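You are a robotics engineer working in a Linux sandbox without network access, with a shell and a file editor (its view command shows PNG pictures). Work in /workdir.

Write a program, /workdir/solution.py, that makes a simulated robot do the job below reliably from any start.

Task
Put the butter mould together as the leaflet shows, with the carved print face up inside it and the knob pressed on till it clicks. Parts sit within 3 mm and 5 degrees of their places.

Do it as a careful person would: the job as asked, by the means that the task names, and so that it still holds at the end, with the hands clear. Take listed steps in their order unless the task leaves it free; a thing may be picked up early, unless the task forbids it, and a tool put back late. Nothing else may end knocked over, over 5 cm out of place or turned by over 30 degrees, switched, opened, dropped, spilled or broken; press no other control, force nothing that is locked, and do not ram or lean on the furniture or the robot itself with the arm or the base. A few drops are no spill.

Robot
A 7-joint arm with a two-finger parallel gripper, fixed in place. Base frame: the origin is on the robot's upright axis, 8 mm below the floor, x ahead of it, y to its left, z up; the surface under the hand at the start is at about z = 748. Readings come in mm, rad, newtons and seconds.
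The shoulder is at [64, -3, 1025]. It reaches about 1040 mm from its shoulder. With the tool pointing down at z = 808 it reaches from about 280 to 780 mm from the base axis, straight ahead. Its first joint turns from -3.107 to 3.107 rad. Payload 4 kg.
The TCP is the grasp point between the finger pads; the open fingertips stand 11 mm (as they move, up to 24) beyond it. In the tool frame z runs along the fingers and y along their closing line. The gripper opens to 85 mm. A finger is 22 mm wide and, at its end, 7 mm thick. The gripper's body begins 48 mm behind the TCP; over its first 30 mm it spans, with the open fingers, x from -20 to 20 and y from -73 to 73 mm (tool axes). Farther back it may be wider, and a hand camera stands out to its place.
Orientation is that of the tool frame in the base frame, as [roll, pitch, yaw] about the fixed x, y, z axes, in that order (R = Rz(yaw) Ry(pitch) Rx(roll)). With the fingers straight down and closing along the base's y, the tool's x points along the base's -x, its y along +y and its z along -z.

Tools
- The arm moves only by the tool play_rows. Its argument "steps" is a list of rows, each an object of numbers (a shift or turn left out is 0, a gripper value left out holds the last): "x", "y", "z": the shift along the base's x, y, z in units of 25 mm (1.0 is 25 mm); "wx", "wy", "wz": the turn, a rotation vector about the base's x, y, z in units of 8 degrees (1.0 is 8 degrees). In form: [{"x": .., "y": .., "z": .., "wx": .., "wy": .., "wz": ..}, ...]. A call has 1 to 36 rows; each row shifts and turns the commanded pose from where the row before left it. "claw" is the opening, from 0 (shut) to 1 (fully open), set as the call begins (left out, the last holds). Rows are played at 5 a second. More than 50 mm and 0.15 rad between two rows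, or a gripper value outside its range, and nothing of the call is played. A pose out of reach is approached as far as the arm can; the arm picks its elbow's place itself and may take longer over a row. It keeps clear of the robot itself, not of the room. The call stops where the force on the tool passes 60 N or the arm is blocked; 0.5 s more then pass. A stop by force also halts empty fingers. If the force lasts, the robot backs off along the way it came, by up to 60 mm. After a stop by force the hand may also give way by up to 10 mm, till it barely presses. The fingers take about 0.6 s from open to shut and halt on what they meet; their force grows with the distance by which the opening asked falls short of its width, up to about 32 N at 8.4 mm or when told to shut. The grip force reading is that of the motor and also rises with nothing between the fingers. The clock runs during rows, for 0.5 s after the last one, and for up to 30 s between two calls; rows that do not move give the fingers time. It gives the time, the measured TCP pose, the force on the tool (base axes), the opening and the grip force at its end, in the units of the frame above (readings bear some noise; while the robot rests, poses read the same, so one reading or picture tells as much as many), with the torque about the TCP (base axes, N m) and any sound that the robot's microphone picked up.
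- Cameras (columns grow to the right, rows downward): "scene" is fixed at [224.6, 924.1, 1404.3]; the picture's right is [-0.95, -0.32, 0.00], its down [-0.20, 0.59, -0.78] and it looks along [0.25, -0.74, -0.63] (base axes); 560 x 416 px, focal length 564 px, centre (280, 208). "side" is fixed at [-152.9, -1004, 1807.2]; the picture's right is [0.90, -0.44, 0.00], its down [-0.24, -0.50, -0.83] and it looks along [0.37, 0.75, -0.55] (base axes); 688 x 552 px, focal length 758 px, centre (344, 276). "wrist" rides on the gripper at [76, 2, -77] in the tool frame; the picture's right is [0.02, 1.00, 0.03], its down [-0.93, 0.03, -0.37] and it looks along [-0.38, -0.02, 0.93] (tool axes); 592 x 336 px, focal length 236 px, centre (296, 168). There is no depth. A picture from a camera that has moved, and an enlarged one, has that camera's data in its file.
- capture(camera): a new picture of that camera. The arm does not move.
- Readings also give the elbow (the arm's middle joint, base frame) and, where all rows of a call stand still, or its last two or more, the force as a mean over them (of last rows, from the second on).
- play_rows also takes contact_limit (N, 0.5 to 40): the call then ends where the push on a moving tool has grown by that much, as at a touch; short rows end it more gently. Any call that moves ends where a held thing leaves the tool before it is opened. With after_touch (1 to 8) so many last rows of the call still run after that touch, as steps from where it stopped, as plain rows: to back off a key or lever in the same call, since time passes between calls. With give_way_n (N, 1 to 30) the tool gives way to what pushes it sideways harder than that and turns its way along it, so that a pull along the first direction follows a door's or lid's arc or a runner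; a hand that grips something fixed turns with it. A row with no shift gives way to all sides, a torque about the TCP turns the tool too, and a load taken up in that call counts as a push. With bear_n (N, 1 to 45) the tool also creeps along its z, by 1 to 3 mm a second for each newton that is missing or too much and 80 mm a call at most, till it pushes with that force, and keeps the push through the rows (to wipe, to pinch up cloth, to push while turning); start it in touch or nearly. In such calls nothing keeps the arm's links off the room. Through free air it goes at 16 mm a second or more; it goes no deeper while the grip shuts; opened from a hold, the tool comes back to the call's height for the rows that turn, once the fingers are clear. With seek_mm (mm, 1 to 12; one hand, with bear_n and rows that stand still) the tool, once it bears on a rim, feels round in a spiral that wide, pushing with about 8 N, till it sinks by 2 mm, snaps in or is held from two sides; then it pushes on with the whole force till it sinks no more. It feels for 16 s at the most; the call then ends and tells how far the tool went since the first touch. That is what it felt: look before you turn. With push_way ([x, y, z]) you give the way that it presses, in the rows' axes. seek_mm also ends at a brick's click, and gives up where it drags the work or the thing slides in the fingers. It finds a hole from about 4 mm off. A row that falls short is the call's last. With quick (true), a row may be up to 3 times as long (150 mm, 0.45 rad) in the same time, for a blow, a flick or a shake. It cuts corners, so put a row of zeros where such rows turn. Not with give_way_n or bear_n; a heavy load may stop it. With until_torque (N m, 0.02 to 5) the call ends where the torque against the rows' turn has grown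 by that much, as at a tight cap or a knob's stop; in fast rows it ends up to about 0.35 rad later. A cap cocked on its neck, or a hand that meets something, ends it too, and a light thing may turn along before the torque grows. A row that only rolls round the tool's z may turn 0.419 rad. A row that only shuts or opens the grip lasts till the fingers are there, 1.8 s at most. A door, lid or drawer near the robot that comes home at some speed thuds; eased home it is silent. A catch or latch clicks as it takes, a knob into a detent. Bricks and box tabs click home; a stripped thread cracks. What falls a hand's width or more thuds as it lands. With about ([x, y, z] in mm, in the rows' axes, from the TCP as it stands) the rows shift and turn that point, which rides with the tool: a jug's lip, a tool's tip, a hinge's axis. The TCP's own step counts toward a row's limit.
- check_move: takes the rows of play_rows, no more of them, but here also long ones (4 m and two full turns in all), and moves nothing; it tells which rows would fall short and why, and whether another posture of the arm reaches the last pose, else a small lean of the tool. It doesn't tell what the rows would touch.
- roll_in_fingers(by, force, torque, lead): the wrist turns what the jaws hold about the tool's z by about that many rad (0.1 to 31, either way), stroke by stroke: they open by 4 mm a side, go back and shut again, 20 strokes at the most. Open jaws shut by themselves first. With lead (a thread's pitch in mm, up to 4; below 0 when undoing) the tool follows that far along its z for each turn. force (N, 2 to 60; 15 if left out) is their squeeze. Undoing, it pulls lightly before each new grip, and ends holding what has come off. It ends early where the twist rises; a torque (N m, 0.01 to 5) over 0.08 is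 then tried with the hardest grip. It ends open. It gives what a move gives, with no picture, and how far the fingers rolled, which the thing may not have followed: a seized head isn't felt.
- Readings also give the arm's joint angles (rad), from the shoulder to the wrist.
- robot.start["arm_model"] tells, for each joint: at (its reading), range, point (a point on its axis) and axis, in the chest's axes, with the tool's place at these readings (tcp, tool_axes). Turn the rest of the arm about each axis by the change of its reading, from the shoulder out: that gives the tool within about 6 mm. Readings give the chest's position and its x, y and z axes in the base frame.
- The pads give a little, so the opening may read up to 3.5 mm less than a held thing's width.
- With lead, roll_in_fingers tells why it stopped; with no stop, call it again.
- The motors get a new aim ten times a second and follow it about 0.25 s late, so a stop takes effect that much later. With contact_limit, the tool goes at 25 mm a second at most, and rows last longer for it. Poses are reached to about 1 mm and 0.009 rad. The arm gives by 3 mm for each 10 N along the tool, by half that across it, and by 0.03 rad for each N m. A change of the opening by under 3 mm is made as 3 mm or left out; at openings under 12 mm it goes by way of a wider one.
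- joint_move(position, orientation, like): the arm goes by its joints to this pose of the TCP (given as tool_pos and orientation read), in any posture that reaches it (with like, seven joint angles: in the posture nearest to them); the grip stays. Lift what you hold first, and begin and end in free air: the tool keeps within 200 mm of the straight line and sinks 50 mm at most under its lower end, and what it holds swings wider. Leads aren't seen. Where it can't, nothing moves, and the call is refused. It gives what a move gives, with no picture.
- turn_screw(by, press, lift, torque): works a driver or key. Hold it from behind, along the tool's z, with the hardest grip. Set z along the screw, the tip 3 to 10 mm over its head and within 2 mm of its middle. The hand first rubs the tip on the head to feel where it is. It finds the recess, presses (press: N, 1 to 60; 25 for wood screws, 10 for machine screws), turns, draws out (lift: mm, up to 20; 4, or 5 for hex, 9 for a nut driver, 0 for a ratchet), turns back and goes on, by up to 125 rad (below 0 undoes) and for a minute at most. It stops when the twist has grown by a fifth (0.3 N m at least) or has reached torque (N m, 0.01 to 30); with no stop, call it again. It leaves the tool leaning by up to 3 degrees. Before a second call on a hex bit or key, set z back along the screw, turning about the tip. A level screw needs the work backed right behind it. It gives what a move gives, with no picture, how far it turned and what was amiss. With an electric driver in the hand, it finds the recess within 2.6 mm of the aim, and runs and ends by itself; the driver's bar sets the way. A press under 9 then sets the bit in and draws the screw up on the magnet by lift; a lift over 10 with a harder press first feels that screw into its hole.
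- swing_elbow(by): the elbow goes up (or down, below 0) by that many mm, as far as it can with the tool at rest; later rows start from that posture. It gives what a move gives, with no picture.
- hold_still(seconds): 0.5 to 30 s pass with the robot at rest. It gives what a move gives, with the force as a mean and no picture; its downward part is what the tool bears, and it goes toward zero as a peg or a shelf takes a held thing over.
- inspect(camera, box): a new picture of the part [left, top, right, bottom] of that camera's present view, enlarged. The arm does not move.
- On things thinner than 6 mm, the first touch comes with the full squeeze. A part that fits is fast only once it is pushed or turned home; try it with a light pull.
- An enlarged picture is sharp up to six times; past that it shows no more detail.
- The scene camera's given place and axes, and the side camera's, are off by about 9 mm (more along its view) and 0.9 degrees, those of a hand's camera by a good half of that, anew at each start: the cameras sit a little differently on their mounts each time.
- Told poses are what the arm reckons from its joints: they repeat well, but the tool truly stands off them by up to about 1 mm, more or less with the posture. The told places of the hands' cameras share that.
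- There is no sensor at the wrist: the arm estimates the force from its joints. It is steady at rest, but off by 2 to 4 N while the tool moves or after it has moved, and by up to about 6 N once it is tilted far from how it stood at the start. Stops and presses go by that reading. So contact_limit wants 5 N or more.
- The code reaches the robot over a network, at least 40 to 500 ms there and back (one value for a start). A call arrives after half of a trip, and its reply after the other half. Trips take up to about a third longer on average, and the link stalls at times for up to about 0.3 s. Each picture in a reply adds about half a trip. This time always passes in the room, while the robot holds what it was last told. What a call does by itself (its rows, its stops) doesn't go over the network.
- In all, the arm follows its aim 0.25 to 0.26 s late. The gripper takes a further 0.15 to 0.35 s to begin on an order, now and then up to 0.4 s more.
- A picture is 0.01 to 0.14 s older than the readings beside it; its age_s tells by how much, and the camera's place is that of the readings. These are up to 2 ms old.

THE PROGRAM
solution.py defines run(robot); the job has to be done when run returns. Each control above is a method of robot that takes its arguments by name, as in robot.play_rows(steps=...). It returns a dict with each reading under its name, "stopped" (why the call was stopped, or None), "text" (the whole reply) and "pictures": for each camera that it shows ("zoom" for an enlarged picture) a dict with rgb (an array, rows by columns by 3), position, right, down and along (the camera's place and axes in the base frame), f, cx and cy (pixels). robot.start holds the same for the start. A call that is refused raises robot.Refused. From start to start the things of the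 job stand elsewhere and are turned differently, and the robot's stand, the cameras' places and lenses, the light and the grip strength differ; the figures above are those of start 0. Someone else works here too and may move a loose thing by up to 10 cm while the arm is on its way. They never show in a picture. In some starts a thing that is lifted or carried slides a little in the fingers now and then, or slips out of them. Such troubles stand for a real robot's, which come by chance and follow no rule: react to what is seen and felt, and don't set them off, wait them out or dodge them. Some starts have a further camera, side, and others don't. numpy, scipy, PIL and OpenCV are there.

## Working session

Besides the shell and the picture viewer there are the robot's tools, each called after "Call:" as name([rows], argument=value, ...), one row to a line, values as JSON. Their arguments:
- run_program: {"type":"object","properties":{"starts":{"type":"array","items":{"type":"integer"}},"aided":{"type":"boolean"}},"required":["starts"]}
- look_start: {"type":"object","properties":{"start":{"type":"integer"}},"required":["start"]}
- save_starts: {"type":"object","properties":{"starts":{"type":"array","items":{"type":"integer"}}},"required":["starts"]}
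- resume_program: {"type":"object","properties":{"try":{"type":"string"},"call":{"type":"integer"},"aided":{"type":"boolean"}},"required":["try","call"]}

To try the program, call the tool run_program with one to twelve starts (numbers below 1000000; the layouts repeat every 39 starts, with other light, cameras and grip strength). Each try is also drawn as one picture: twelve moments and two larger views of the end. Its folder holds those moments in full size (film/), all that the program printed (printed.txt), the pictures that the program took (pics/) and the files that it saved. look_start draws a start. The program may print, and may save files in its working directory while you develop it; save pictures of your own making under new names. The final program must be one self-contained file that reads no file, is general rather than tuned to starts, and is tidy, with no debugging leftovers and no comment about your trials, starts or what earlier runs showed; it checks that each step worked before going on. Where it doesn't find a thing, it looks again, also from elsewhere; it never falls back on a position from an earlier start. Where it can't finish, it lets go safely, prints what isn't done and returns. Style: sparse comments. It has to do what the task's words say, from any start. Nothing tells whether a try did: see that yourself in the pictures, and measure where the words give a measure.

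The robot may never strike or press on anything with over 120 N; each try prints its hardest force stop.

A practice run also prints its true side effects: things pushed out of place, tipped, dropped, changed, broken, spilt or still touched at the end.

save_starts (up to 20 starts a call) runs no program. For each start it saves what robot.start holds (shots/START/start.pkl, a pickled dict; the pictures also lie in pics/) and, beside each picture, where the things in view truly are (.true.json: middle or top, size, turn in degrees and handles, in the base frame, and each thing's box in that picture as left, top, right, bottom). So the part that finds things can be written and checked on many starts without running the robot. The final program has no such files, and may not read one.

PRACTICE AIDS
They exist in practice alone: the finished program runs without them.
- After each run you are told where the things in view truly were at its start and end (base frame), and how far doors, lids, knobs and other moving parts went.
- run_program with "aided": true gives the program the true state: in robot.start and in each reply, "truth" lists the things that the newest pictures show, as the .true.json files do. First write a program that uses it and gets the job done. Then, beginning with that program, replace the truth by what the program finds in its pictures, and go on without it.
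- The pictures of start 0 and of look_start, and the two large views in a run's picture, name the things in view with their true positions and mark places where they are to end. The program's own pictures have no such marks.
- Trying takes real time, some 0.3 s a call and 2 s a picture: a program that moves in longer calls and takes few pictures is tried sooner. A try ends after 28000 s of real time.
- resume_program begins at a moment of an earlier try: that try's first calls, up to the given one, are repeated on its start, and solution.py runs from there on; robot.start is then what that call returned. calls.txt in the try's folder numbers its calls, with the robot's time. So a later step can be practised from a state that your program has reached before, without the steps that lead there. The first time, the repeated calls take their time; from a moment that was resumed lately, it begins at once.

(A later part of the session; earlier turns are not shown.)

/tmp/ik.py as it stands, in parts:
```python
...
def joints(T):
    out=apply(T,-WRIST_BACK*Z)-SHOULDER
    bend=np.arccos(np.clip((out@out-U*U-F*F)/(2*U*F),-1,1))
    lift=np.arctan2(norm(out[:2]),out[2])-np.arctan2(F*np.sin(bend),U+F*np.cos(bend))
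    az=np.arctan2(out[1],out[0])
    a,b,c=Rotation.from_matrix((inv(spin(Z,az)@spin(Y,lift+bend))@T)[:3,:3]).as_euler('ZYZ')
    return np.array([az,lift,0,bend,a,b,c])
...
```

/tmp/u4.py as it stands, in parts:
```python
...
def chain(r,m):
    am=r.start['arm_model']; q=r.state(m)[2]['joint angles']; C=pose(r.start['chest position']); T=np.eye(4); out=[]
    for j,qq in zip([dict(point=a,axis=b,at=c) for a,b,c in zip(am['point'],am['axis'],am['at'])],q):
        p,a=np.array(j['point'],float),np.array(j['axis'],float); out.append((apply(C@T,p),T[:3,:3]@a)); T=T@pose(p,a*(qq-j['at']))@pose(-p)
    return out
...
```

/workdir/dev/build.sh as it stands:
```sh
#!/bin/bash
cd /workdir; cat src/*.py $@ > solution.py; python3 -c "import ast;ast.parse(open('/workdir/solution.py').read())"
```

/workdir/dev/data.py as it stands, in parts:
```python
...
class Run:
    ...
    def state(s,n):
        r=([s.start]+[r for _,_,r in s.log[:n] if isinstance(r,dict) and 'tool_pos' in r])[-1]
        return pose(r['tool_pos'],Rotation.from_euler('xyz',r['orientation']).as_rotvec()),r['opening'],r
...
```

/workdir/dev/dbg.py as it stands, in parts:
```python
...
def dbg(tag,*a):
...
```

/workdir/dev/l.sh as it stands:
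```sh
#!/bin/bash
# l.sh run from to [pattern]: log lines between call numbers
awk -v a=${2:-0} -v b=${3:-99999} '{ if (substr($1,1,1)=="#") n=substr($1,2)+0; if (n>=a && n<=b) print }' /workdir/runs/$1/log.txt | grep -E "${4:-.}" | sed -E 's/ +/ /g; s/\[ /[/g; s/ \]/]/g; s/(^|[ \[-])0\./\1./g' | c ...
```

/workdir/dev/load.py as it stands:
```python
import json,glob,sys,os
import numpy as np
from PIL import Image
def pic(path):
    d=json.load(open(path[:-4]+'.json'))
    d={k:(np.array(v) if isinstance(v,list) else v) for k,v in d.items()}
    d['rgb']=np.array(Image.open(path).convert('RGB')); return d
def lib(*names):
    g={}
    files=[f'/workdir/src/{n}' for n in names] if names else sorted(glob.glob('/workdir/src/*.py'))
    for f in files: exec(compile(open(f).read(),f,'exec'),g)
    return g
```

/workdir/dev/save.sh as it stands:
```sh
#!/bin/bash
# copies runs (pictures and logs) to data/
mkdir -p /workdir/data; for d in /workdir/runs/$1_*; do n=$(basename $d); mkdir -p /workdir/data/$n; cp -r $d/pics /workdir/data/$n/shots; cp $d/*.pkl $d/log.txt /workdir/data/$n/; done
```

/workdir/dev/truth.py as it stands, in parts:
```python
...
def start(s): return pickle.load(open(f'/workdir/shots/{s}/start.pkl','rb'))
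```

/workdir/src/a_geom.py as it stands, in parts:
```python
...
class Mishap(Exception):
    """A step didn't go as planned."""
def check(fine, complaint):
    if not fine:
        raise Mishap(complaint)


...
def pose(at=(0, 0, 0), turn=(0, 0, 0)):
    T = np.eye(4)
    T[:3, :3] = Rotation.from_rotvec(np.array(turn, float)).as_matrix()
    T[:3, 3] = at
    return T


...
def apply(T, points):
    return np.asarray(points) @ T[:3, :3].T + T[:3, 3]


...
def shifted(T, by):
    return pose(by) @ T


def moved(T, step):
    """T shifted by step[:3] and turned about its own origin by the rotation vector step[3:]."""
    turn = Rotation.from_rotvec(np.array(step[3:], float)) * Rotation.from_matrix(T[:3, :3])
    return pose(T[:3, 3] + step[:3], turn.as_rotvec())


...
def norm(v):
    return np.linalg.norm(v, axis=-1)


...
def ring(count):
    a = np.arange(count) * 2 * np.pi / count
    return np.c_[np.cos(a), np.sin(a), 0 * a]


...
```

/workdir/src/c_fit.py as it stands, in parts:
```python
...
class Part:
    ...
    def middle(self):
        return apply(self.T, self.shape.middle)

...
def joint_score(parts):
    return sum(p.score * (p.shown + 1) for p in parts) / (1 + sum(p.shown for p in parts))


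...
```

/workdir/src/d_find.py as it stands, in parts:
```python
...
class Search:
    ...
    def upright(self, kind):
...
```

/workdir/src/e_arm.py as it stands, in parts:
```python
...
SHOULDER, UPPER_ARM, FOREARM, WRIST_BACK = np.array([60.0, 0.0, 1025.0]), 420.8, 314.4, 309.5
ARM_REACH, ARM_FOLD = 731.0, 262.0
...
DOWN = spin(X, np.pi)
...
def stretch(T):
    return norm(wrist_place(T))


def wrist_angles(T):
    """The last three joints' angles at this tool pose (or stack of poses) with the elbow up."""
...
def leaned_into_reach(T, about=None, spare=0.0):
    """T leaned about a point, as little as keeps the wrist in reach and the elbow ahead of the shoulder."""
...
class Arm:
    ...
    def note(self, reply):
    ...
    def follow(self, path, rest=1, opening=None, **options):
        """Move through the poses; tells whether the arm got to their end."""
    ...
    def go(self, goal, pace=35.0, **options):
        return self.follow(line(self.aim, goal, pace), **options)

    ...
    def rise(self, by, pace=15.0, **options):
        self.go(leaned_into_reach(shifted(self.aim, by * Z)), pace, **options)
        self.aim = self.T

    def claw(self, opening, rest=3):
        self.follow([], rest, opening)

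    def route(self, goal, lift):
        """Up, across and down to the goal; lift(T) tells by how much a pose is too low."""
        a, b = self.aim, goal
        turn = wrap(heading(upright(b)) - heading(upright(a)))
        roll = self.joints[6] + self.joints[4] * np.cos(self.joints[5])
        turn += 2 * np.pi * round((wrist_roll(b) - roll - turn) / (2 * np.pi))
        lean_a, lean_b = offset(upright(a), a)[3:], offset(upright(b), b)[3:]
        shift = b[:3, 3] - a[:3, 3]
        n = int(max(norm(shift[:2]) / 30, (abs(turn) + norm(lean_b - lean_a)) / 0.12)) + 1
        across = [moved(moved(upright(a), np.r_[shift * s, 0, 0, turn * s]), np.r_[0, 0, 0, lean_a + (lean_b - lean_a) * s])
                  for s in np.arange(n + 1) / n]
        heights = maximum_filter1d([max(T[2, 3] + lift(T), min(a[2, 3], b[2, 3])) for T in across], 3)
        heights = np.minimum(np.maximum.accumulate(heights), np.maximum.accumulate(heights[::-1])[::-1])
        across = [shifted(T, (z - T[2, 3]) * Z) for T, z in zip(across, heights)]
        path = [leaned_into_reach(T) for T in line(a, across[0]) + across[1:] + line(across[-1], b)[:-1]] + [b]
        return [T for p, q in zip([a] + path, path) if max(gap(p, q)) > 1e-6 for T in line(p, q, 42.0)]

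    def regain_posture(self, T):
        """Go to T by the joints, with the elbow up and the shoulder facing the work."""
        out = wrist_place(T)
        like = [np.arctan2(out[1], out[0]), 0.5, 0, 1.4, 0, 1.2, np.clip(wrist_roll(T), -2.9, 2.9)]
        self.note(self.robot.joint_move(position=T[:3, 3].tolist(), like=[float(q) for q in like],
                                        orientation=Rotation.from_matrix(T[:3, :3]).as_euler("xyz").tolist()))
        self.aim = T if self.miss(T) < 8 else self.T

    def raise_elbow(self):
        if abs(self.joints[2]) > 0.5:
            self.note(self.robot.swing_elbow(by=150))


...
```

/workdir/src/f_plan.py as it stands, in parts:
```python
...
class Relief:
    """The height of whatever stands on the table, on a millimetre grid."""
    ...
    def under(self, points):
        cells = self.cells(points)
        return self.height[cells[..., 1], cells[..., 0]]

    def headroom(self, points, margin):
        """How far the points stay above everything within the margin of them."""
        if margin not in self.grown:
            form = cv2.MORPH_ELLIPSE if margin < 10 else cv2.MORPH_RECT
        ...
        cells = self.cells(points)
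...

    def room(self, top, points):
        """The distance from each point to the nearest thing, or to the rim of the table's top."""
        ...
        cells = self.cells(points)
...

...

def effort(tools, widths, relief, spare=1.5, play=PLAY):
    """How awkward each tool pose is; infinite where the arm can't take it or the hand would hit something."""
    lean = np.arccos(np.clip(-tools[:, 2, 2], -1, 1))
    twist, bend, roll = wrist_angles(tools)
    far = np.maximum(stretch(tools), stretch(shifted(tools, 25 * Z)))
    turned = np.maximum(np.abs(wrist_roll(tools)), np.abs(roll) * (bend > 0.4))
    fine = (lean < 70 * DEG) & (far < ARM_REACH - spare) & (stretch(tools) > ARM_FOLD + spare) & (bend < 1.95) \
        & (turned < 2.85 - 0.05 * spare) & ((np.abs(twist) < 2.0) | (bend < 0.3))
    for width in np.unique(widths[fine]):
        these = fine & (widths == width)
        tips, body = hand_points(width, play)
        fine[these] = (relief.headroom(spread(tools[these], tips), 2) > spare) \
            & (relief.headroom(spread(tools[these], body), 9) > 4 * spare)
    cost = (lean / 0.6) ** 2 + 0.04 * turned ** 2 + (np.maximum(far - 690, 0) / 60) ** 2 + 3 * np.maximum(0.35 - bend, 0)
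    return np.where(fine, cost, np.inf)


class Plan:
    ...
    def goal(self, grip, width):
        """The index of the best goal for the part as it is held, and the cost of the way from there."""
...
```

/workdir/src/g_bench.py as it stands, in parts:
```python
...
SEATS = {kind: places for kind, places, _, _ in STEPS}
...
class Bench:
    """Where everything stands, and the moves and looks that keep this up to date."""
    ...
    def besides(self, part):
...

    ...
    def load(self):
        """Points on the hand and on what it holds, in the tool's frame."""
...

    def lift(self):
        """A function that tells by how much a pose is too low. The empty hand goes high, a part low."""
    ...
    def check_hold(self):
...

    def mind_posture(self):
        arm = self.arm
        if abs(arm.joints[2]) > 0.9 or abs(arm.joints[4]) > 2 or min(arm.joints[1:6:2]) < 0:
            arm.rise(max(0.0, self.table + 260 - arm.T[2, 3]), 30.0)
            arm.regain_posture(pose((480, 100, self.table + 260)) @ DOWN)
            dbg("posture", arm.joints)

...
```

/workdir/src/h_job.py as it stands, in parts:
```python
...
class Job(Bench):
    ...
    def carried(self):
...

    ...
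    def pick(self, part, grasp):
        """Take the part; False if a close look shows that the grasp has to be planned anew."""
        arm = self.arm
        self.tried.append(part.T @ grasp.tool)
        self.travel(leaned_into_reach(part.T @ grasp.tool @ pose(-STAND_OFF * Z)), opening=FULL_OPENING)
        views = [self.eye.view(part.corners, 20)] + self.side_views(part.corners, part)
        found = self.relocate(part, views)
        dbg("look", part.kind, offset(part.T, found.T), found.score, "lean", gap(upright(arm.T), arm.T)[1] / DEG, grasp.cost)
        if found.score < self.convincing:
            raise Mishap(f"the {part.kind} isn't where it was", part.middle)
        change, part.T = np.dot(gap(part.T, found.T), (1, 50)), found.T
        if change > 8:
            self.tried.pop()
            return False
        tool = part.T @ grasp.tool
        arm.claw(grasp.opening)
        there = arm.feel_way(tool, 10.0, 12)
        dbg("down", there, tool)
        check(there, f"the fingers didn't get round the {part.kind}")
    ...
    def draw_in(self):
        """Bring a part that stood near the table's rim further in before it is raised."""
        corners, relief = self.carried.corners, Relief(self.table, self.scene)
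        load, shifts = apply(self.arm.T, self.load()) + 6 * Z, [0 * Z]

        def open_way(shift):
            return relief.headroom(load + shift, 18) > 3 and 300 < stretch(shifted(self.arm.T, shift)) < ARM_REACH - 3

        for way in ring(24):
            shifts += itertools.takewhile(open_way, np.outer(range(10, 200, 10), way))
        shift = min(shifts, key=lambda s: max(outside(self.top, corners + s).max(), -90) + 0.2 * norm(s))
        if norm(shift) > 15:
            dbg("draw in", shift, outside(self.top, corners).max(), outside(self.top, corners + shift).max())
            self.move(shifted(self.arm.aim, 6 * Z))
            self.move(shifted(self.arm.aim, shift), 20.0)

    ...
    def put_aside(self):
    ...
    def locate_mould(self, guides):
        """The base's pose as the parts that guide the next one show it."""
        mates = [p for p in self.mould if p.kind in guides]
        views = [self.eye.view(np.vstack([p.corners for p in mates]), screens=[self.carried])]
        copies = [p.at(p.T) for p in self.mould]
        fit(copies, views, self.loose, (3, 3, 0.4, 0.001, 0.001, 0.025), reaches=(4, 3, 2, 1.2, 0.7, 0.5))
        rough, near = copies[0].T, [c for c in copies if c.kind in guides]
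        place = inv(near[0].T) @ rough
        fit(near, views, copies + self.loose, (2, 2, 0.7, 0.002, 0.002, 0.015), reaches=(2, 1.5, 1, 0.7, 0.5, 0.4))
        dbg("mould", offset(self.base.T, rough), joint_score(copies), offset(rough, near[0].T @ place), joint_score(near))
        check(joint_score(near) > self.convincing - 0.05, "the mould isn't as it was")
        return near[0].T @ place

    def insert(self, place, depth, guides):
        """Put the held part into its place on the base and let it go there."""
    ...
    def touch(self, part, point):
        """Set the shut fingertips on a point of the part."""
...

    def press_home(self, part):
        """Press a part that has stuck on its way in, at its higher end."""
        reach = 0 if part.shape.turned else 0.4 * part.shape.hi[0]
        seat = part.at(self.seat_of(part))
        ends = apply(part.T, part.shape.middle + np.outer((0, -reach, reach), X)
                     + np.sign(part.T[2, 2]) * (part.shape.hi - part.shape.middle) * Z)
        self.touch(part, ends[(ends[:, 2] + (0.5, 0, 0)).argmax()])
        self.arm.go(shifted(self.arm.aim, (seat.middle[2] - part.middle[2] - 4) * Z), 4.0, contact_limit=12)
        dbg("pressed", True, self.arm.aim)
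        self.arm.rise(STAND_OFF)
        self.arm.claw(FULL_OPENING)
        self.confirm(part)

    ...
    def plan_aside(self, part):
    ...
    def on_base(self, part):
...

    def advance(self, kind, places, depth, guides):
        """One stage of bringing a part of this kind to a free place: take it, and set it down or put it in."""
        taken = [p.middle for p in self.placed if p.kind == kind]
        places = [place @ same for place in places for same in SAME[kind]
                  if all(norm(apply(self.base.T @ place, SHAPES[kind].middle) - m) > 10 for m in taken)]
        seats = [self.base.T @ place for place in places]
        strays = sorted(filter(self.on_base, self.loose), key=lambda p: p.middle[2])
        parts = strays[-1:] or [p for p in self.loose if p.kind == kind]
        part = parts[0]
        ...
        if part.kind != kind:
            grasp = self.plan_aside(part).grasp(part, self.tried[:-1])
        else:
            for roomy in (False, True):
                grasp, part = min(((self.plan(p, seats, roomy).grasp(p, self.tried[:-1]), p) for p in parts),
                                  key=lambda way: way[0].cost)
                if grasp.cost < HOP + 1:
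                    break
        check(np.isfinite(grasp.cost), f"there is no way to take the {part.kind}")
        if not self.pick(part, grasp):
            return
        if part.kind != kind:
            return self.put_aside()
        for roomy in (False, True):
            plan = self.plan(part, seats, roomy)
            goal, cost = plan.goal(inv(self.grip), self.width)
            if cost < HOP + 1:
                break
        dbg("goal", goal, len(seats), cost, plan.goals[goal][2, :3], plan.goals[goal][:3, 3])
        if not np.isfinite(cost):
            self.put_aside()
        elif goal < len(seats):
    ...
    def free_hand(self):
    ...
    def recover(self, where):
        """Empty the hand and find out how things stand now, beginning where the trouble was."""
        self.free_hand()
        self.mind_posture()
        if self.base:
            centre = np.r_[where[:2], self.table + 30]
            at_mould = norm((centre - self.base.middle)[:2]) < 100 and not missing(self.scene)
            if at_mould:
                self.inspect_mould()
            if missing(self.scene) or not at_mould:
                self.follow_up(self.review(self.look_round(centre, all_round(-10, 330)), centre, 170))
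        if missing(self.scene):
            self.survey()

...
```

Call:
run_program(starts=[1011,1025,1028,1029,1030,1033,1034,1036,1037,1038])

```text
start 1011: the program ran to its end; ended at 794 s after 359 calls; force stops 0; side effects: none; picture: runs/022_start1011/film.png
truly, at the start (base frame, mm): mould base middle [516.0, 18.0, 770.0], turned -75.0 degrees; carved print middle [698.0, 90.0, 756.0], turned -108.0 degrees; side board middle [558.0, 292.0, 792.0], turned 65.0 degrees; end board middle [508.0, 316.0, 787.0], turned 65.0 degrees; dark yoke middle [458.0, 339.0, 780.0], turned 65.0 degrees; side board middle [524.0, -265.0, 792.0], turned -77.0 degrees; end board middle [470.0, -277.0, 787.0], turned 103.0 degrees; dark yoke middle [359.0, -291.0, 755.0], turned 102.0 degrees; butter plunger middle [662.0, -129.0, 791.0], turned -120.0 degrees; plunger knob middle [382.0, 13.0, 764.0], turned 112.0 degrees; draining block middle [470.0, -277.0, 759.0], turned -77.0 degrees
truly, at the end (base frame, mm): mould base middle [516.0, 18.0, 770.0], turned -75.0 degrees; carved print middle [516.0, 18.0, 792.0], turned 105.0 degrees; side board middle [481.0, 9.0, 809.0], turned -75.0 degrees; end board middle [501.0, 77.0, 814.0], turned 15.0 degrees; dark yoke middle [495.0, 97.0, 836.0], turned 15.0 degrees; side board middle [551.0, 28.0, 809.0], turned 105.0 degrees; end board middle [532.0, -41.0, 814.0], turned -165.0 degrees; dark yoke middle [537.0, -60.0, 836.0], turned -165.0 degrees; butter plunger middle [518.0, 18.0, 843.0], turned -75.0 degrees; plunger knob middle [518.0, 18.0, 892.0], turned 177.0 degrees; draining block middle [470.0, -277.0, 759.0], turned -77.0 degrees
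#196 420s travel FAIL [-2.3 -3.8  6.8] [ 0.085 -0.059 -0.004]  F [-1.3, -1.6, 1.2] op 14.0 [('out of reach, approached as far as the arm can', 'row 4 
Looking again: the arm didn't get where it was sent.
#196 420s MISHAP
#198 434s travel FAIL [ 4.8  1.3 54.7] [-0.011 -0.739 -1.283]  F [-0.4, -1.6, 1.2] op 14.0 [('out of reach, approached as far as the arm can', 'row 13
Looking again: the arm didn't reach a free spot.
#203 445s MISHAP
#246 562s travel FAIL [ -3.9 -33.1   4.9] [-0.139 -0.074 -0.095]  F [-2.4, -0.4, 1.2] op 14.0 [('out of reach, approached as far as the arm can', 'row
#251 567s travel FAIL [ -5.1 -23.7  16.6] [-0.108 -0.068 -0.075]  F [-3.0, -0.7, 1.4] op 14.0 [('out of reach, approached as far as the arm can', 'row
Looking again: the arm didn't get where it was sent.
#251 567s MISHAP
The butter mould is assembled and the knob has clicked.
cpu 88 s

start 1025: the program ran to its end; ended at 478 s after 275 calls; force stops 0; side effects: none; picture: runs/022_start1025/film.png
truly, at the start (base frame, mm): mould base middle [433.0, 149.0, 755.0], turned -75.0 degrees; carved print middle [653.0, 324.0, 741.0], turned 103.0 degrees; side board middle [539.0, 447.0, 777.0], turned 95.0 degrees; end board middle [484.0, 441.0, 772.0], turned 95.0 degrees; dark yoke middle [353.0, 350.0, 757.0], turned -107.0 degrees; side board middle [587.0, -105.0, 777.0], turned -83.0 degrees; end board middle [533.0, -111.0, 772.0], turned 97.0 degrees; dark yoke middle [392.0, -200.0, 757.0], turned -64.0 degrees; butter plunger middle [729.0, -161.0, 777.0], turned 13.0 degrees; plunger knob middle [618.0, 166.0, 749.0], turned 52.0 degrees; draining block middle [484.0, 441.0, 744.0], turned -85.0 degrees
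truly, at the end (base frame, mm): mould base middle [434.0, 149.0, 755.0], turned -75.0 degrees; carved print middle [434.0, 150.0, 777.0], turned 105.0 degrees; side board middle [469.0, 158.0, 794.0], turned 105.0 degrees; end board middle [450.0, 90.0, 799.0], turned 15.0 degrees; dark yoke middle [455.0, 71.0, 821.0], turned -165.0 degrees; side board middle [399.0, 140.0, 794.0], turned -75.0 degrees; end board middle [419.0, 208.0, 799.0], turned -165.0 degrees; dark yoke middle [414.0, 228.0, 821.0], turned 15.0 degrees; butter plunger middle [435.0, 150.0, 829.0], turned -75.0 degrees; plunger knob middle [435.0, 150.0, 877.0], turned 48.0 degrees; draining block middle [484.0, 441.0, 744.0], turned -85.0 degrees
Looking again: the knob slipped out of the fingers.
#226 382s MISHAP
The butter mould is assembled and the knob has clicked.
cpu 65 s

start 1028: the program ran to its end; ended at 629 s after 337 calls; force stops 0; side effects: none; picture: runs/022_start1028/film.png
truly, at the start (base frame, mm): mould base middle [578.0, 133.0, 770.0], turned -80.0 degrees; carved print middle [736.0, 169.0, 756.0], turned 24.0 degrees; side board middle [726.0, 420.0, 792.0], turned 86.0 degrees; end board middle [671.0, 424.0, 787.0], turned 86.0 degrees; dark yoke middle [475.0, 365.0, 772.0], turned 52.0 degrees; side board middle [676.0, -127.0, 792.0], turned -52.0 degrees; end board middle [633.0, -161.0, 787.0], turned 128.0 degrees; dark yoke middle [456.0, 7.0, 772.0], turned -119.0 degrees; butter plunger middle [751.0, 70.0, 792.0], turned 3.0 degrees; plunger knob middle [447.0, 172.0, 764.0], turned -30.0 degrees; draining block middle [671.0, 424.0, 759.0], turned -94.0 degrees
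truly, at the end (base frame, mm): mould base middle [578.0, 133.0, 770.0], turned -80.0 degrees; carved print middle [579.0, 133.0, 792.0], turned 100.0 degrees; side board middle [544.0, 127.0, 809.0], turned -80.0 degrees; end board middle [568.0, 193.0, 814.0], turned 10.0 degrees; dark yoke middle [594.0, 53.0, 836.0], turned 10.0 degrees; side board middle [615.0, 140.0, 809.0], turned 100.0 degrees; end board middle [590.0, 73.0, 814.0], turned -170.0 degrees; dark yoke middle [565.0, 213.0, 836.0], turned -170.0 degrees; butter plunger middle [580.0, 134.0, 844.0], turned 100.0 degrees; plunger knob middle [580.0, 134.0, 893.0], turned -90.0 degrees; draining block middle [633.0, -161.0, 759.0], turned -52.0 degrees
Looking again: the fingers missed the print.
#34 92s MISHAP
Looking again: the print slipped out of the fingers.
#52 135s MISHAP
Looking again: the yoke slipped out of the fingers.
#216 402s MISHAP
#321 597s travel FAIL [  8.8 -17.9 -47.3] [ 0.274 -0.056 -1.317]  F [0.0, 0.7, -0.7] op 85.3 [('out of reach, approached as far as the arm can', 'row 
#324 599s travel FAIL [-33.1  -7.7 -46.7] [ 0.152 -0.202  0.071]  F [0.2, -0.9, -0.3] op 85.3 [('out of reach, approached as far as the arm can', 'row
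#331 619s travel FAIL [14.7 -3.  -0.4] [-0.116 -0.461  2.208]  F [-2.3, -0.7, -0.3] op 85.3 [('out of reach, approached as far as the arm can', 'row 1
The butter mould is assembled and the knob has clicked.
cpu 75 s

start 1029: the program ran to its end; ended at 430 s after 241 calls; force stops 0; side effects: none; picture: runs/022_start1029/film.png
truly, at the start (base frame, mm): mould base middle [468.0, 96.0, 760.0], turned -81.0 degrees; carved print middle [641.0, 177.0, 746.0], turned 107.0 degrees; side board middle [600.0, 358.0, 782.0], turned 71.0 degrees; end board middle [548.0, 376.0, 777.0], turned 71.0 degrees; dark yoke middle [370.0, 250.0, 762.0], turned -125.0 degrees; side board middle [556.0, -215.0, 782.0], turned -107.0 degrees; end board middle [503.0, -199.0, 777.0], turned 73.0 degrees; dark yoke middle [336.0, -98.0, 762.0], turned 142.0 degrees; butter plunger middle [616.0, -3.0, 782.0], turned 77.0 degrees; plunger knob middle [715.0, 291.0, 754.0], turned 10.0 degrees
truly, at the end (base frame, mm): mould base middle [468.0, 96.0, 760.0], turned -81.0 degrees; carved print middle [468.0, 96.0, 782.0], turned -81.0 degrees; side board middle [504.0, 102.0, 799.0], turned 99.0 degrees; end board middle [478.0, 36.0, 804.0], turned 9.0 degrees; dark yoke middle [481.0, 16.0, 826.0], turned -171.0 degrees; side board middle [433.0, 91.0, 799.0], turned -81.0 degrees; end board middle [459.0, 157.0, 804.0], turned -171.0 degrees; dark yoke middle [456.0, 176.0, 826.0], turned -171.0 degrees; butter plunger middle [469.0, 97.0, 834.0], turned 99.0 degrees; plunger knob middle [469.0, 97.0, 882.0], turned -21.0 degrees; draining block middle [548.0, 376.0, 749.0], turned -109.0 degrees
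The butter mould is assembled and the knob has clicked.
cpu 58 s

start 1030: the program ran to its end; ended at 634 s after 296 calls; force stops 0; side effects: none; picture: runs/022_start1030/film.png
truly, at the start (base frame, mm): mould base middle [573.0, 174.0, 752.0], turned -110.0 degrees; carved print middle [750.0, 239.0, 738.0], turned 76.0 degrees; side board middle [731.0, 462.0, 774.0], turned 67.0 degrees; end board middle [680.0, 483.0, 769.0], turned 67.0 degrees; dark yoke middle [480.0, 383.0, 754.0], turned -84.0 degrees; side board middle [588.0, -106.0, 774.0], turned -106.0 degrees; end board middle [535.0, -90.0, 769.0], turned 74.0 degrees; dark yoke middle [431.0, -25.0, 754.0], turned -109.0 degrees; butter plunger middle [730.0, 67.0, 774.0], turned -85.0 degrees; plunger knob middle [697.0, -124.0, 746.0], turned 22.0 degrees; draining block middle [535.0, -90.0, 741.0], turned -106.0 degrees
truly, at the end (base frame, mm): mould base middle [573.0, 174.0, 752.0], turned -110.0 degrees; carved print middle [573.0, 174.0, 774.0], turned 70.0 degrees; side board middle [607.0, 161.0, 791.0], turned 70.0 degrees; end board middle [594.0, 231.0, 796.0], turned -20.0 degrees; dark yoke middle [545.0, 97.0, 818.0], turned 160.0 degrees; side board middle [539.0, 186.0, 791.0], turned -110.0 degrees; end board middle [552.0, 116.0, 796.0], turned -20.0 degrees; dark yoke middle [601.0, 250.0, 818.0], turned 160.0 degrees; butter plunger middle [574.0, 174.0, 826.0], turned -109.0 degrees; plunger knob middle [574.0, 174.0, 874.0], turned 31.0 degrees; draining block middle [680.0, 483.0, 741.0], turned -113.0 degrees
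#56 143s travel FAIL [  44.  -261.4   33.7] [-0.003 -0.008  0.058] STOP F [0.2, -1.0, -1.5] op 0.0 [('stopped in row 4', 'the held thing left the tool
Looking again: the side board slipped out of the fingers.
#56 143s MISHAP
Looking again: the yoke didn't lie well in the fingers.
#182 394s MISHAP
The butter mould is assembled and the knob has clicked.
cpu 58 s

start 1033: the program ran to its end; ended at 514 s after 286 calls; force stops 0; side effects: none; picture: runs/022_start1033/film.png
truly, at the start (base frame, mm): mould base middle [535.0, 19.0, 754.0], turned -100.0 degrees; carved print middle [707.0, 103.0, 740.0], turned -81.0 degrees; side board middle [543.0, 311.0, 776.0], turned 91.0 degrees; end board middle [488.0, 310.0, 771.0], turned 91.0 degrees; dark yoke middle [433.0, 309.0, 764.0], turned 91.0 degrees; side board middle [534.0, -281.0, 776.0], turned -112.0 degrees; end board middle [483.0, -261.0, 771.0], turned -113.0 degrees; dark yoke middle [385.0, -122.0, 755.0], turned -106.0 degrees; butter plunger middle [701.0, -270.0, 775.0], turned 146.0 degrees; plunger knob middle [649.0, -37.0, 748.0], turned -3.0 degrees; draining block middle [488.0, 310.0, 743.0], turned -89.0 degrees
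truly, at the end (base frame, mm): mould base middle [535.0, 19.0, 754.0], turned -100.0 degrees; carved print middle [535.0, 19.0, 776.0], turned 80.0 degrees; side board middle [571.0, 12.0, 793.0], turned 80.0 degrees; end board middle [524.0, -41.0, 798.0], turned -10.0 degrees; dark yoke middle [521.0, -61.0, 819.0], turned -10.0 degrees; side board middle [499.0, 25.0, 793.0], turned -100.0 degrees; end board middle [546.0, 79.0, 798.0], turned -10.0 degrees; dark yoke middle [550.0, 98.0, 819.0], turned -10.0 degrees; butter plunger middle [536.0, 19.0, 827.0], turned -100.0 degrees; plunger knob middle [536.0, 19.0, 876.0], turned -24.0 degrees; draining block middle [488.0, 310.0, 743.0], turned -89.0 degrees
Looking again: the print slipped out of the fingers.
#35 104s MISHAP
The butter mould is assembled and the knob has clicked.
cpu 63 s

start 1034: the program ran to its end; ended at 463 s after 236 calls; force stops 0; side effects: none; picture: runs/022_start1034/film.png
truly, at the start (base frame, mm): mould base middle [563.0, 4.0, 755.0], turned -91.0 degrees; carved print middle [736.0, 181.0, 741.0], turned 6.0 degrees; side board middle [599.0, 329.0, 777.0], turned 81.0 degrees; end board middle [545.0, 338.0, 772.0], turned 81.0 degrees; dark yoke middle [438.0, 68.0, 757.0], turned -66.0 degrees; side board middle [600.0, -299.0, 777.0], turned -96.0 degrees; end board middle [546.0, -293.0, 772.0], turned 84.0 degrees; dark yoke middle [491.0, -288.0, 766.0], turned 84.0 degrees; butter plunger middle [760.0, -202.0, 777.0], turned -129.0 degrees; plunger knob middle [431.0, -30.0, 749.0], turned -12.0 degrees; draining block middle [546.0, -293.0, 744.0], turned -96.0 degrees
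truly, at the end (base frame, mm): mould base middle [563.0, 4.0, 755.0], turned -91.0 degrees; carved print middle [563.0, 4.0, 777.0], turned 89.0 degrees; side board middle [600.0, 3.0, 794.0], turned 89.0 degrees; end board middle [563.0, -57.0, 799.0], turned -1.0 degrees; dark yoke middle [566.0, 85.0, 821.0], turned -1.0 degrees; side board middle [528.0, 5.0, 794.0], turned -91.0 degrees; end board middle [566.0, 65.0, 799.0], turned 179.0 degrees; dark yoke middle [562.0, -77.0, 821.0], turned 179.0 degrees; butter plunger middle [565.0, 4.0, 829.0], turned 89.0 degrees; plunger knob middle [565.0, 4.0, 877.0], turned 46.0 degrees; draining block middle [545.0, 338.0, 744.0], turned -99.0 degrees
The butter mould is assembled and the knob has clicked.
cpu 55 s

start 1036: the program ran to its end; ended at 435 s after 241 calls; force stops 0; side effects: none; picture: runs/022_start1036/film.png
truly, at the start (base frame, mm): mould base middle [510.0, 154.0, 768.0], turned -88.0 degrees; carved print middle [619.0, 401.0, 754.0], turned -113.0 degrees; side board middle [523.0, 498.0, 790.0], turned 97.0 degrees; end board middle [468.0, 492.0, 785.0], turned 97.0 degrees; dark yoke middle [365.0, 253.0, 769.0], turned 101.0 degrees; side board middle [503.0, -118.0, 790.0], turned -99.0 degrees; end board middle [449.0, -110.0, 785.0], turned 81.0 degrees; dark yoke middle [364.0, 121.0, 769.0], turned 99.0 degrees; butter plunger middle [652.0, -95.0, 789.0], turned -72.0 degrees; plunger knob middle [663.0, 137.0, 762.0], turned 101.0 degrees; draining block middle [468.0, 492.0, 757.0], turned -83.0 degrees
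truly, at the end (base frame, mm): mould base middle [510.0, 154.0, 768.0], turned -88.0 degrees; carved print middle [510.0, 154.0, 790.0], turned -88.0 degrees; side board middle [547.0, 155.0, 807.0], turned 92.0 degrees; end board middle [513.0, 93.0, 812.0], turned 2.0 degrees; dark yoke middle [513.0, 73.0, 833.0], turned 2.0 degrees; side board middle [474.0, 153.0, 807.0], turned -88.0 degrees; end board middle [509.0, 215.0, 812.0], turned -178.0 degrees; dark yoke middle [508.0, 235.0, 833.0], turned 2.0 degrees; butter plunger middle [512.0, 155.0, 841.0], turned -88.0 degrees; plunger knob middle [512.0, 155.0, 890.0], turned 114.0 degrees; draining block middle [448.0, -110.0, 757.0], turned -99.0 degrees; leaflet middle [857.0, 134.0, 879.0], turned -100.0 degrees
The butter mould is assembled and the knob has clicked.
cpu 54 s

start 1037: the program ran to its end; ended at 469 s after 244 calls; force stops 0; side effects: none; picture: runs/022_start1037/film.png
truly, at the start (base frame, mm): mould base middle [499.0, 136.0, 756.0], turned -93.0 degrees; carved print middle [613.0, 363.0, 742.0], turned 83.0 degrees; side board middle [472.0, 421.0, 778.0], turned 91.0 degrees; end board middle [417.0, 420.0, 773.0], turned 91.0 degrees; dark yoke middle [346.0, 165.0, 757.0], turned -133.0 degrees; side board middle [535.0, -135.0, 778.0], turned -96.0 degrees; end board middle [481.0, -129.0, 773.0], turned 84.0 degrees; dark yoke middle [369.0, -125.0, 757.0], turned -106.0 degrees; butter plunger middle [702.0, -163.0, 777.0], turned -32.0 degrees; plunger knob middle [640.0, -43.0, 750.0], turned 164.0 degrees; draining block middle [417.0, 420.0, 745.0], turned -89.0 degrees
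truly, at the end (base frame, mm): mould base middle [499.0, 136.0, 756.0], turned -93.0 degrees; carved print middle [500.0, 136.0, 778.0], turned 87.0 degrees; side board middle [536.0, 134.0, 795.0], turned 87.0 degrees; end board middle [497.0, 75.0, 800.0], turned -3.0 degrees; dark yoke middle [496.0, 55.0, 821.0], turned 177.0 degrees; side board middle [464.0, 138.0, 795.0], turned -93.0 degrees; end board middle [503.0, 197.0, 800.0], turned 177.0 degrees; dark yoke middle [504.0, 217.0, 821.0], turned -3.0 degrees; butter plunger middle [501.0, 136.0, 829.0], turned -93.0 degrees; plunger knob middle [501.0, 136.0, 878.0], turned -165.0 degrees; draining block middle [480.0, -129.0, 745.0], turned -96.0 degrees; leaflet middle [838.0, 192.0, 866.0], turned -78.0 degrees
The butter mould is assembled and the knob has clicked.
cpu 59 s

start 1038: the program ran to its end; ended at 476 s after 278 calls; force stops 0; side effects: none; picture: runs/022_start1038/film.png
truly, at the start (base frame, mm): mould base middle [560.0, 116.0, 769.0], turned -85.0 degrees; carved print middle [733.0, 93.0, 755.0], turned 89.0 degrees; side board middle [630.0, 464.0, 791.0], turned 102.0 degrees; end board middle [576.0, 453.0, 786.0], turned 102.0 degrees; dark yoke middle [737.0, 231.0, 770.0], turned 40.0 degrees; side board middle [570.0, -173.0, 791.0], turned -83.0 degrees; end board middle [515.0, -179.0, 786.0], turned -85.0 degrees; dark yoke middle [413.0, 83.0, 770.0], turned 62.0 degrees; butter plunger middle [688.0, -151.0, 790.0], turned -118.0 degrees; plunger knob middle [744.0, 327.0, 763.0], turned -57.0 degrees; draining block middle [515.0, -179.0, 758.0], turned -83.0 degrees
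truly, at the end (base frame, mm): mould base middle [560.0, 116.0, 769.0], turned -85.0 degrees; carved print middle [560.0, 117.0, 791.0], turned 95.0 degrees; side board middle [524.0, 114.0, 808.0], turned -85.0 degrees; end board middle [555.0, 178.0, 813.0], turned 5.0 degrees; dark yoke middle [553.0, 197.0, 834.0], turned 5.0 degrees; side board middle [596.0, 120.0, 808.0], turned 95.0 degrees; end board middle [566.0, 56.0, 813.0], turned 5.0 degrees; dark yoke middle [567.0, 36.0, 834.0], turned 5.0 degrees; butter plunger middle [561.0, 117.0, 842.0], turned -85.0 degrees; plunger knob middle [561.0, 117.0, 891.0], turned -85.0 degrees; draining block middle [576.0, 453.0, 758.0], turned -78.0 degrees
Looking again: the mould isn't as it was.
#224 366s MISHAP
The butter mould is assembled and the knob has clicked.
cpu 69 s
```

```bash
cd /workdir && dev/save.sh 022; cp solution.py data/sol_022.py; W=330 dev/l.sh 022_start1011 186 275 "look|FAIL|MISH|goal|draw|posture|inhand|upright|level|tilted"; echo; W=330 dev/l.sh 022_start1028 310 340 "FAIL"; W=170 dev/l.sh 022_start1038 218 260 "mould|inhand|look|MISH"
```

```text
#191 406s inhand [-41.443 -.104 1.768 -.001 -.47 -.] .7 [312.]
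#191 406s goal 226 2 4.64 [. . 1.] [680. 30. 747.919]
#195 416s inhand [12.297 .076 8.377 -.002 .377 -.001] .86 [312.]
#196 420s travel FAIL [-2.3 -3.8 6.8] [.085 -.059 -.004] F [-1.3, -1.6, 1.2] op 14.0 [('out of reach, approached as far as the arm can', 'row 4 (row 4: joint 4 at its end (1 is at the shoulder); short by 7.0 mm and .087 rad)')] [.269, 1.45, .634, .044, 2.866, -1.962, -2.257]
#196 420s MISHAP
#198 434s travel FAIL [4.8 1.3 54.7] [-.011 -.739 -1.283] F [-.4, -1.6, 1.2] op 14.0 [('out of reach, approached as far as the arm can', 'row 13 (row 13: joint 5, 7 at its end (1 is at the shoulder); short by 1.0 mm and .105 ra')] [.534, 1.131, .665, .7, 3.06, -1.564, 3.061]
#203 445s MISHAP
#208 464s posture [.141, .335, -.122, 1.58, .04, 1.232, -.272]
#216 483s upright yoke [523. -268. 781.] .2
#216 483s level yoke [672. 62. 754.] .85 [. 1. .]
#219 497s look yoke [-.225 -.273 .092 -. -.001 -.] .84 lean 17.33 14.54
#225 508s inhand [-.348 .162 .629 .001 .001 .003] .82 [144.]
#225 508s goal 197 2 13.07 [-1. . .] [500. -533.5 804.619]
#229 522s inhand [-.444 -.126 .191 -.001 -.001 -.002] .8 [144.]
#239 544s look yoke [.113 .487 -.534 -.001 -. .001] .88 lean 52.86 4.91
#245 556s inhand [-.423 .272 .211 .002 .001 -.003] .86 [120.]
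#245 556s goal 0 2 1.2 [. -. 1.] [536.69 -60.674 810.7]
#246 562s travel FAIL [-3.9 -33.1 4.9] [-.139 -.074 -.095] F [-2.4, -.4, 1.2] op 14.0 [('out of reach, approached as far as the arm can', 'row 24 (row 24: joint 6, 7 at its end (1 is at the shoulder); short by 15.0 mm and .087 r')] [-.234, 1.089, -.668, .757, -2.45, -2.047, 3.061]
#249 564s inhand [.098 -.16 -.209 -. . .002] .86 [120.]
#251 567s travel FAIL [-5.1 -23.7 16.6] [-.108 -.068 -.075] F [-3.0, -.7, 1.4] op 14.0 [('out of reach, approached as far as the arm can', 'row 2 (row 2: joint 6, 7 at its end (1 is at the shoulder); short by 9.0 mm and .052 rad)')] [-.244, 1.107, -.73, .771, -2.429, -2.047, 3.054]
#251 567s MISHAP
#255 581s inhand [.241 -.091 .5 . . -.002] .85 [120.]
#267 612s posture [.136, .337, -.126, 1.576, .042, 1.236, -.265]

#321 597s travel FAIL [8.8 -17.9 -47.3] [.274 -.056 -1.317] F [.0, .7, -.7] op 85.3 [('out of reach, approached as far as the arm can', 'row 9 (row 9: joint 6, 7 at its end (1 is at the shoulder); short by 1.0 mm and .087 rad)')] [-.215, 1.312, -1.983, 1.342, -1.646, -2.051, 3.058]
#324 599s travel FAIL [-33.1 -7.7 -46.7] [.152 -.202 .071] F [.2, -.9, -.3] op 85.3 [('out of reach, approached as far as the arm can', 'row 1 (row 1: joint 6, 7 at its end (1 is at the shoulder); short by 11.0 mm and .087 rad')] [-.206, 1.307, -1.972, 1.333, -1.646, -2.054, 3.06]
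#331 619s travel FAIL [14.7 -3. -.4] [-.116 -.461 2.208] F [-2.3, -.7, -.3] op 85.3 [('out of reach, approached as far as the arm can', 'row 12 (row 12: joint 5, 7 at its end (1 is at the shoulder); short by 1.0 mm and .087 ra')] [-.232, .576, -.555, 1.265, -3.056, -1.325, -3.065]
#220 361s inhand [-.433 -.753 -.118 -. -.001 -.026] .83 [420.]
#223 366s inhand [.123 -.267 -.792 -.001 -.016 .016] .73 [372.]
#224 366s mould [-.047 .082 .489 . . .001] .77 [.304 -.954 -.095 -. . -.001] .46
Looking again: the mould isn't as it was.
#224 366s MISHAP
#227 378s inhand [-.41 -.122 .436 . .002 .012] .75 [396.]
#243 415s look knob [-.037 -.013 -.181 . .001 -.] .83 lean 7.77 .81
#249 424s inhand [-.54 -1.229 .397 -.001 -.007 -.051] .72 [372.]
#252 428s inhand [.547 .012 -.124 . .008 .01] .72 [396.]
#253 428s mould [.179 .14 .141 . . .001] .8 [1.084 -. -.13 -. -. -.] .61
```

```bash
cd /workdir && cat > dev/joints.py <<'E'
import sys; sys.path.insert(0,'/workdir/dev')
from data import *
r=Run(sys.argv[1]); last=None
for n in range(int(sys.argv[2]),int(sys.argv[3])):
    nm,kw,rep=r.log[n-1]
    if isinstance(rep,dict) and 'joint angles' in rep:
        q=np.array(rep['joint angles'])
        if last is None or np.abs(q-last).max()>0.15:
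            T=r.state(n)[0]; print(n,nm[:5],len(kw.get('steps',[])),q.round(2),T[:3,3].round(),T[:3,2].round(2),np.round(wrist_angles(T),2)); last=q
E
python3 dev/joints.py 022_start1011 176 247;  python3 dev/joints.py 022_start1028 305 337
```

```text
176 play_ 2 [-0.28  0.98  0.31  1.74  1.66  0.68 -2.67] [ 487. -490.  825.] [ 0.   -0.86 -0.5 ] [ 1.76  0.89 -2.63]
182 play_ 30 [-1.79  1.02 -0.74  1.57  2.59 -0.58 -1.29] [ 406. -511.  867.] [ 0.79 -0.   -0.61] [-1.24  0.97  2.28]
183 swing 0 [-1.46  0.87 -0.14  1.58  2.   -0.89 -0.91] [ 406. -511.  868.] [ 0.79  0.   -0.61] [-1.23  0.97  2.28]
192 play_ 25 [ 0.38  1.13  0.72  0.8   2.66 -1.46 -2.  ] [695.  55. 835.] [-0.09 -0.16 -0.98] [0.15 1.41 0.86]
193 swing 0 [ 0.29  1.09  0.42  0.79  2.92 -1.42 -2.12] [695.  55. 835.] [-0.09 -0.16 -0.98] [0.14 1.41 0.86]
196 play_ 5 [ 0.27  1.45  0.63  0.04  2.87 -1.96 -2.26] [700.  66. 818.] [-0.22 -0.38 -0.9 ] [0.35 1.98 0.88]
197 play_ 36 [ 0.54  1.22  0.97  0.59  2.75 -1.69  1.84] [690.  73. 886.] [-0.09 -0.47 -0.88] [ 0.44  1.69 -1.59]
198 play_ 28 [ 0.53  1.13  0.66  0.7   3.06 -1.56  3.06] [686.  77. 888.] [-0.05 -0.5  -0.86] [ 0.48  1.61 -0.31]
202 play_ 6 [ 0.56  1.21  0.79  0.54  2.93 -1.69  3.05] [690. 112. 890.] [-0.05 -0.51 -0.86] [ 0.47  1.71 -0.31]
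205 play_ 6 [ 0.53  1.22  0.87  0.25  2.84 -1.91  3.01] [693. 147. 950.] [-0.01 -0.5  -0.87] [ 0.49  1.92 -0.25]
208 joint 0 [ 0.14  0.34 -0.12  1.58  0.04  1.23 -0.27] [ 480.  100. 1008.] [-0.  0. -1.] [-0.    1.23 -0.23]
209 play_ 22 [ 0.15  0.69  0.3   1.02 -0.36  1.4  -1.88] [ 660.   58. 1007.] [ 0.07  0.16 -0.98] [-0.16  1.37 -1.99]
211 play_ 16 [ 0.06  0.92  0.04  0.53 -0.16  1.7  -0.65] [ 704.   68. 1009.] [-0.01  0.12 -0.99] [-0.13  1.69 -0.66]
213 play_ 18 [ 0.28  0.92 -0.08  0.53  0.19  1.68  0.64] [ 691.  153. 1011.] [ 0.05 -0.12 -0.99] [0.13 1.68 0.66]
215 play_ 16 [ 0.19  0.74 -0.35  0.96  0.4   1.43  1.87] [ 650.  157. 1007.] [ 0.12 -0.13 -0.98] [0.16 1.4  1.99]
217 play_ 26 [0.22 1.3  0.02 0.28 0.14 1.82 0.42] [695.  94. 840.] [-0.22 -0.2  -0.95] [0.16 1.82 0.42]
226 play_ 27 [-1.92  1.54 -1.28  1.57  0.32  0.36  1.34] [ 476. -498.  843.] [ 0.92  0.   -0.38] [-1.59  1.11  2.59]
227 swing 0 [-1.67  1.16 -0.61  1.58 -1.19  0.67  2.5 ] [ 477. -498.  843.] [ 0.92  0.   -0.38] [-1.59  1.11  2.6 ]
236 play_ 31 [ 0.19  0.99  0.93  1.78 -2.71 -0.3   1.48] [ 500. -416.  868.] [-0.01 -0.79 -0.61] [ 1.43  0.85 -2.38]
237 swing 0 [-0.22  0.8   0.22  1.77 -1.8  -0.71  0.78] [ 501. -416.  868.] [-0.   -0.8  -0.61] [ 1.44  0.85 -2.4 ]
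246 play_ 28 [-0.23  1.09 -0.67  0.76 -2.45 -2.05  3.06] [554. -88. 931.] [-0.55 -0.21 -0.81] [0.25 1.93 0.17]
307 play_ 3 [ 0.12  0.76 -0.26  1.18 -2.98 -1.35  2.98] [581. 134. 917.] [-0.13 -0.02 -0.99] [-0.01  1.35 -0.05]
309 play_ 6 [ 0.02  0.81 -0.47  1.2  -2.82 -1.34  2.88] [581. 134. 903.] [-0.13 -0.03 -0.99] [-0.01  1.31 -0.04]
311 play_ 6 [-0.09  0.86 -0.84  1.02 -2.59 -1.6   2.75] [590. 136. 968.] [-0.13 -0.03 -0.99] [-0.01  1.5  -0.04]
315 play_ 5 [-0.21  0.79 -0.96  1.27 -2.51 -1.39  2.7 ] [578. 134. 962.] [-0. -0. -1.] [0.   1.25 0.01]
316 swing 0 [-0.    0.65 -0.47  1.28 -2.85 -1.28  2.93] [579. 133. 962.] [-0. -0. -1.] [0.   1.25 0.01]
318 play_ 5 [-0.1   0.72 -0.65  1.33 -2.71 -1.23  2.83] [579. 133. 934.] [ 0.    0.01 -1.  ] [-0.01  1.17  0.01]
320 play_ 5 [-0.21  0.77 -0.95  1.25 -2.53 -1.4   2.72] [579. 133. 973.] [ 0.  0. -1.] [-0.    1.27  0.01]
321 play_ 25 [-0.22  1.31 -1.98  1.34 -1.65 -2.05  3.06] [572. 144. 972.] [ 0.08 -0.06 -1.  ] [0.09 1.18 0.74]
327 play_ 21 [-0.25  1.09 -1.49  0.79 -2.23 -1.95  1.94] [ 599.  106. 1019.] [-0.22  0.14 -0.97] [-0.16  1.75 -0.65]
328 swing 0 [-0.07  0.82 -0.48  0.8  -2.99 -1.75  2.31] [ 599.  106. 1019.] [-0.22  0.14 -0.97] [-0.16  1.75 -0.65]
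330 play_ 36 [-0.35  0.73 -0.92  1.16 -2.78 -1.46 -1.98] [ 578.  107. 1019.] [-0.05  0.19 -0.98] [-0.2   1.43  1.56]
331 play_ 34 [-0.23  0.58 -0.56  1.26 -3.06 -1.32 -3.06] [ 571.  105. 1020.] [-0.    0.21 -0.98] [-0.22  1.34  0.31]
335 play_ 6 [-0.24  0.55 -0.56  1.09 -3.07 -1.53 -3.05] [ 571.   90. 1087.] [-0.    0.21 -0.98] [-0.21  1.54  0.29]
```

```bash
cd /workdir && python3 - <<'E'
import sys; sys.path.insert(0,'dev'); from sub import sub
sub('e','''        n = int(max(norm(shift[:2]) / 30, (abs(turn) + norm(lean_b - lean_a)) / 0.12)) + 1
        across = [moved(moved(upright(a), np.r_[shift * s, 0, 0, turn * s]), np.r_[0, 0, 0, lean_a + (lean_b - lean_a) * s])
                  for s in np.arange(n + 1) / n]
''','''        n = int(max(norm(shift[:2]) / 30, (abs(turn) + norm(lean_b - lean_a)) / 0.12)) + 1
        fade = 1 + norm(lean_b - lean_a)
        across = [moved(moved(upright(a), np.r_[shift * s, 0, 0, turn * s]),
                        np.r_[0, 0, 0, lean_a * (1 - s) ** fade + lean_b * s ** fade]) for s in np.arange(n + 1) / n]
''')
sub('e','''        if abs(self.joints[2]) > 0.5:
            self.note(self.robot.swing_elbow(by=150))
''','''        for _ in range(2):
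            if abs(self.joints[2]) > 0.45:
                self.note(self.robot.swing_elbow(by=150))
''')
sub('g','''        arm = self.arm
        there = arm.follow(arm.route(goal, self.lift()), 2, **options)
        dbg("travel", there, goal)
        self.check_hold()
        check(not arm.stopped, "the arm was stopped on its way")
        arm.raise_elbow()
        arm.aim = arm.T
        return there
''','''        """Go to the goal over whatever is in the way; a leaning hand goes in legs, to keep the elbow up."""
        self.mind_posture()
        arm, there = self.arm, True
        path = arm.route(goal, self.lift())
        rows = 7 if max(arm.aim[2, 2], goal[2, 2]) > -0.87 else len(path)
        while path and there:
            there, path = arm.follow(path[:rows], 2, **options), path[rows:]
            dbg("travel", there, goal)
            self.check_hold()
            check(not arm.stopped, "the arm was stopped on its way")
            arm.raise_elbow()
        arm.aim = arm.T
        return there
''')
sub('g','''            arm.rise(max(0.0, self.table + 260 - arm.T[2, 3]), 30.0)
            arm.regain_posture(pose((480, 100, self.table + 260)) @ DOWN)
''','''            height = self.table + 260 + (norm(apply(self.grip, self.held.shape.corners)).max() if self.held else 0)
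            arm.rise(max(0.0, height - arm.T[2, 3]), 30.0)
            arm.regain_posture(pose((480, 100, height)) @ DOWN)
''')
sub('g','''            self.mind_posture()
            views = [''','''            views = [''')
sub('h','''        self.free_hand()
        self.mind_posture()
''','''        self.free_hand()
''')
sub('h','''        check(joint_score(near) > self.convincing - 0.05, "the mould isn't as it was")
        return near[0].T @ place
''','''        check(joint_score(near) > self.convincing - (0.25 if "plunger" in guides else 0.05), "the mould isn't as it was")
        return near[0].T @ place if joint_score(near) > 0.55 else rough
''')
sub('h','''        load, shifts = apply(self.arm.T, self.load()) + 6 * Z, [0 * Z]

        def open_way(shift):
            return relief.headroom(load + shift, 18) > 3 and 300 < stretch(shifted(self.arm.T, shift)) < ARM_REACH - 3

        for way in ring(24):
            shifts += itertools.takewhile(open_way, np.outer(range(10, 200, 10), way))
''','''        load = apply(self.arm.T, self.load()) + 6 * Z
        shifts = open_shifts(lambda s: relief.headroom(load + s, 18) > 3 and 300 < stretch(shifted(self.arm.T, s)) < ARM_REACH - 3)
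''')
sub('f','''def effort(''','''def open_shifts(free):
    """The level shifts that can be made along a straight way that is free throughout."""
    ways = (itertools.takewhile(free, np.outer(range(10, 200, 10), way)) for way in ring(24))
    return np.array([0 * Z, *itertools.chain(*ways)])


def effort(''')
sub('h','''    def press_home(self''','''    def drag(self, part):
        """With the fingertips on its top, slide a part to where there is more room to take it."""
        relief, core = Relief(self.table, self.besides(part)), apply(part.T, part.shape.core)
        shifts = open_shifts(lambda s: relief.headroom(core + s, 0) >= min(relief.headroom(core, 0), 0))
        merit = np.minimum(relief.room(self.top, core + shifts[:, None]), 40).mean(1) - 0.03 * np.abs(norm(shifts) - 50) \\
            - 0.1 * np.maximum(np.abs(norm((part.middle + shifts - SHOULDER)[:, :2]) - 500), 130)
        dbg("drag", part.kind, shifts[merit.argmax()])
        spot = core[norm(core - core.mean(0)).argmin()]
        self.touch(part, np.r_[spot[:2], Relief(self.table, [part]).under(spot)])
        self.arm.go(leaned_into_reach(shifted(self.arm.aim, shifts[merit.argmax()] - Z)), 6.0)
        dbg("dragged", True, self.arm.aim)

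    def press_home(self''')
sub('h','''        check(np.isfinite(grasp.cost), f"there is no way to take the {part.kind}")
        if not self.pick(part, grasp):
            return
        if part.kind != kind:
            return self.put_aside()
''','''        if not np.isfinite(grasp.cost):
            return self.uncover(part)
        if not self.pick(part, grasp):
            return
        if part.kind != kind:
            return self.put_aside()
''')
sub('h','''    def advance(self''','''    def uncover(self, part):
        """Make room round a part that can't be taken: slide it away, or open the mould that it has fallen into."""
        if self.on_base(part) and len(self.placed) > 3:
            last = max(self.placed, key=lambda p: (list(SEATS).index(p.kind), -norm(p.middle - part.middle)))
            grasp = self.plan_aside(last).grasp(last, self.tried[:-1])
            check(np.isfinite(grasp.cost), f"there is no way to get at the {part.kind}")
            self.placed.remove(last)
            self.loose.append(last)
            self.pick(last, grasp)
        else:
            self.drag(part)
        raise Mishap(f"there was no room to take the {part.kind}")

    def advance(self''')
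E
cat > dev/drops.py <<'E'

_travel=Bench.travel
_dice={}
def _dropping(self,goal,**o):
    rng=_dice.setdefault('r',np.random.default_rng(int(abs(self.arm.robot.start['pictures']['wrist']['rgb'].sum()))))
    if self.held and _dice.get('n',0)<4 and rng.random()<0.35:
        _dice['n']=_dice.get('n',0)+1
        path=self.arm.route(goal,self.lift()); k=int(rng.random()**1.5*len(path))+1
        self.arm.follow(path[:k],2); dbg('DROP',self.held.kind,self.carried.middle.round(),k,len(path))
        self.arm.claw(self.width+25,4); self.arm.rise(30)
        self.check_hold()
    return _travel(self,goal,**o)
Bench.travel=_dropping
E
dev/build.sh dev/dbg.py dev/wrap.py dev/drops.py
```

```text
(no output)
```

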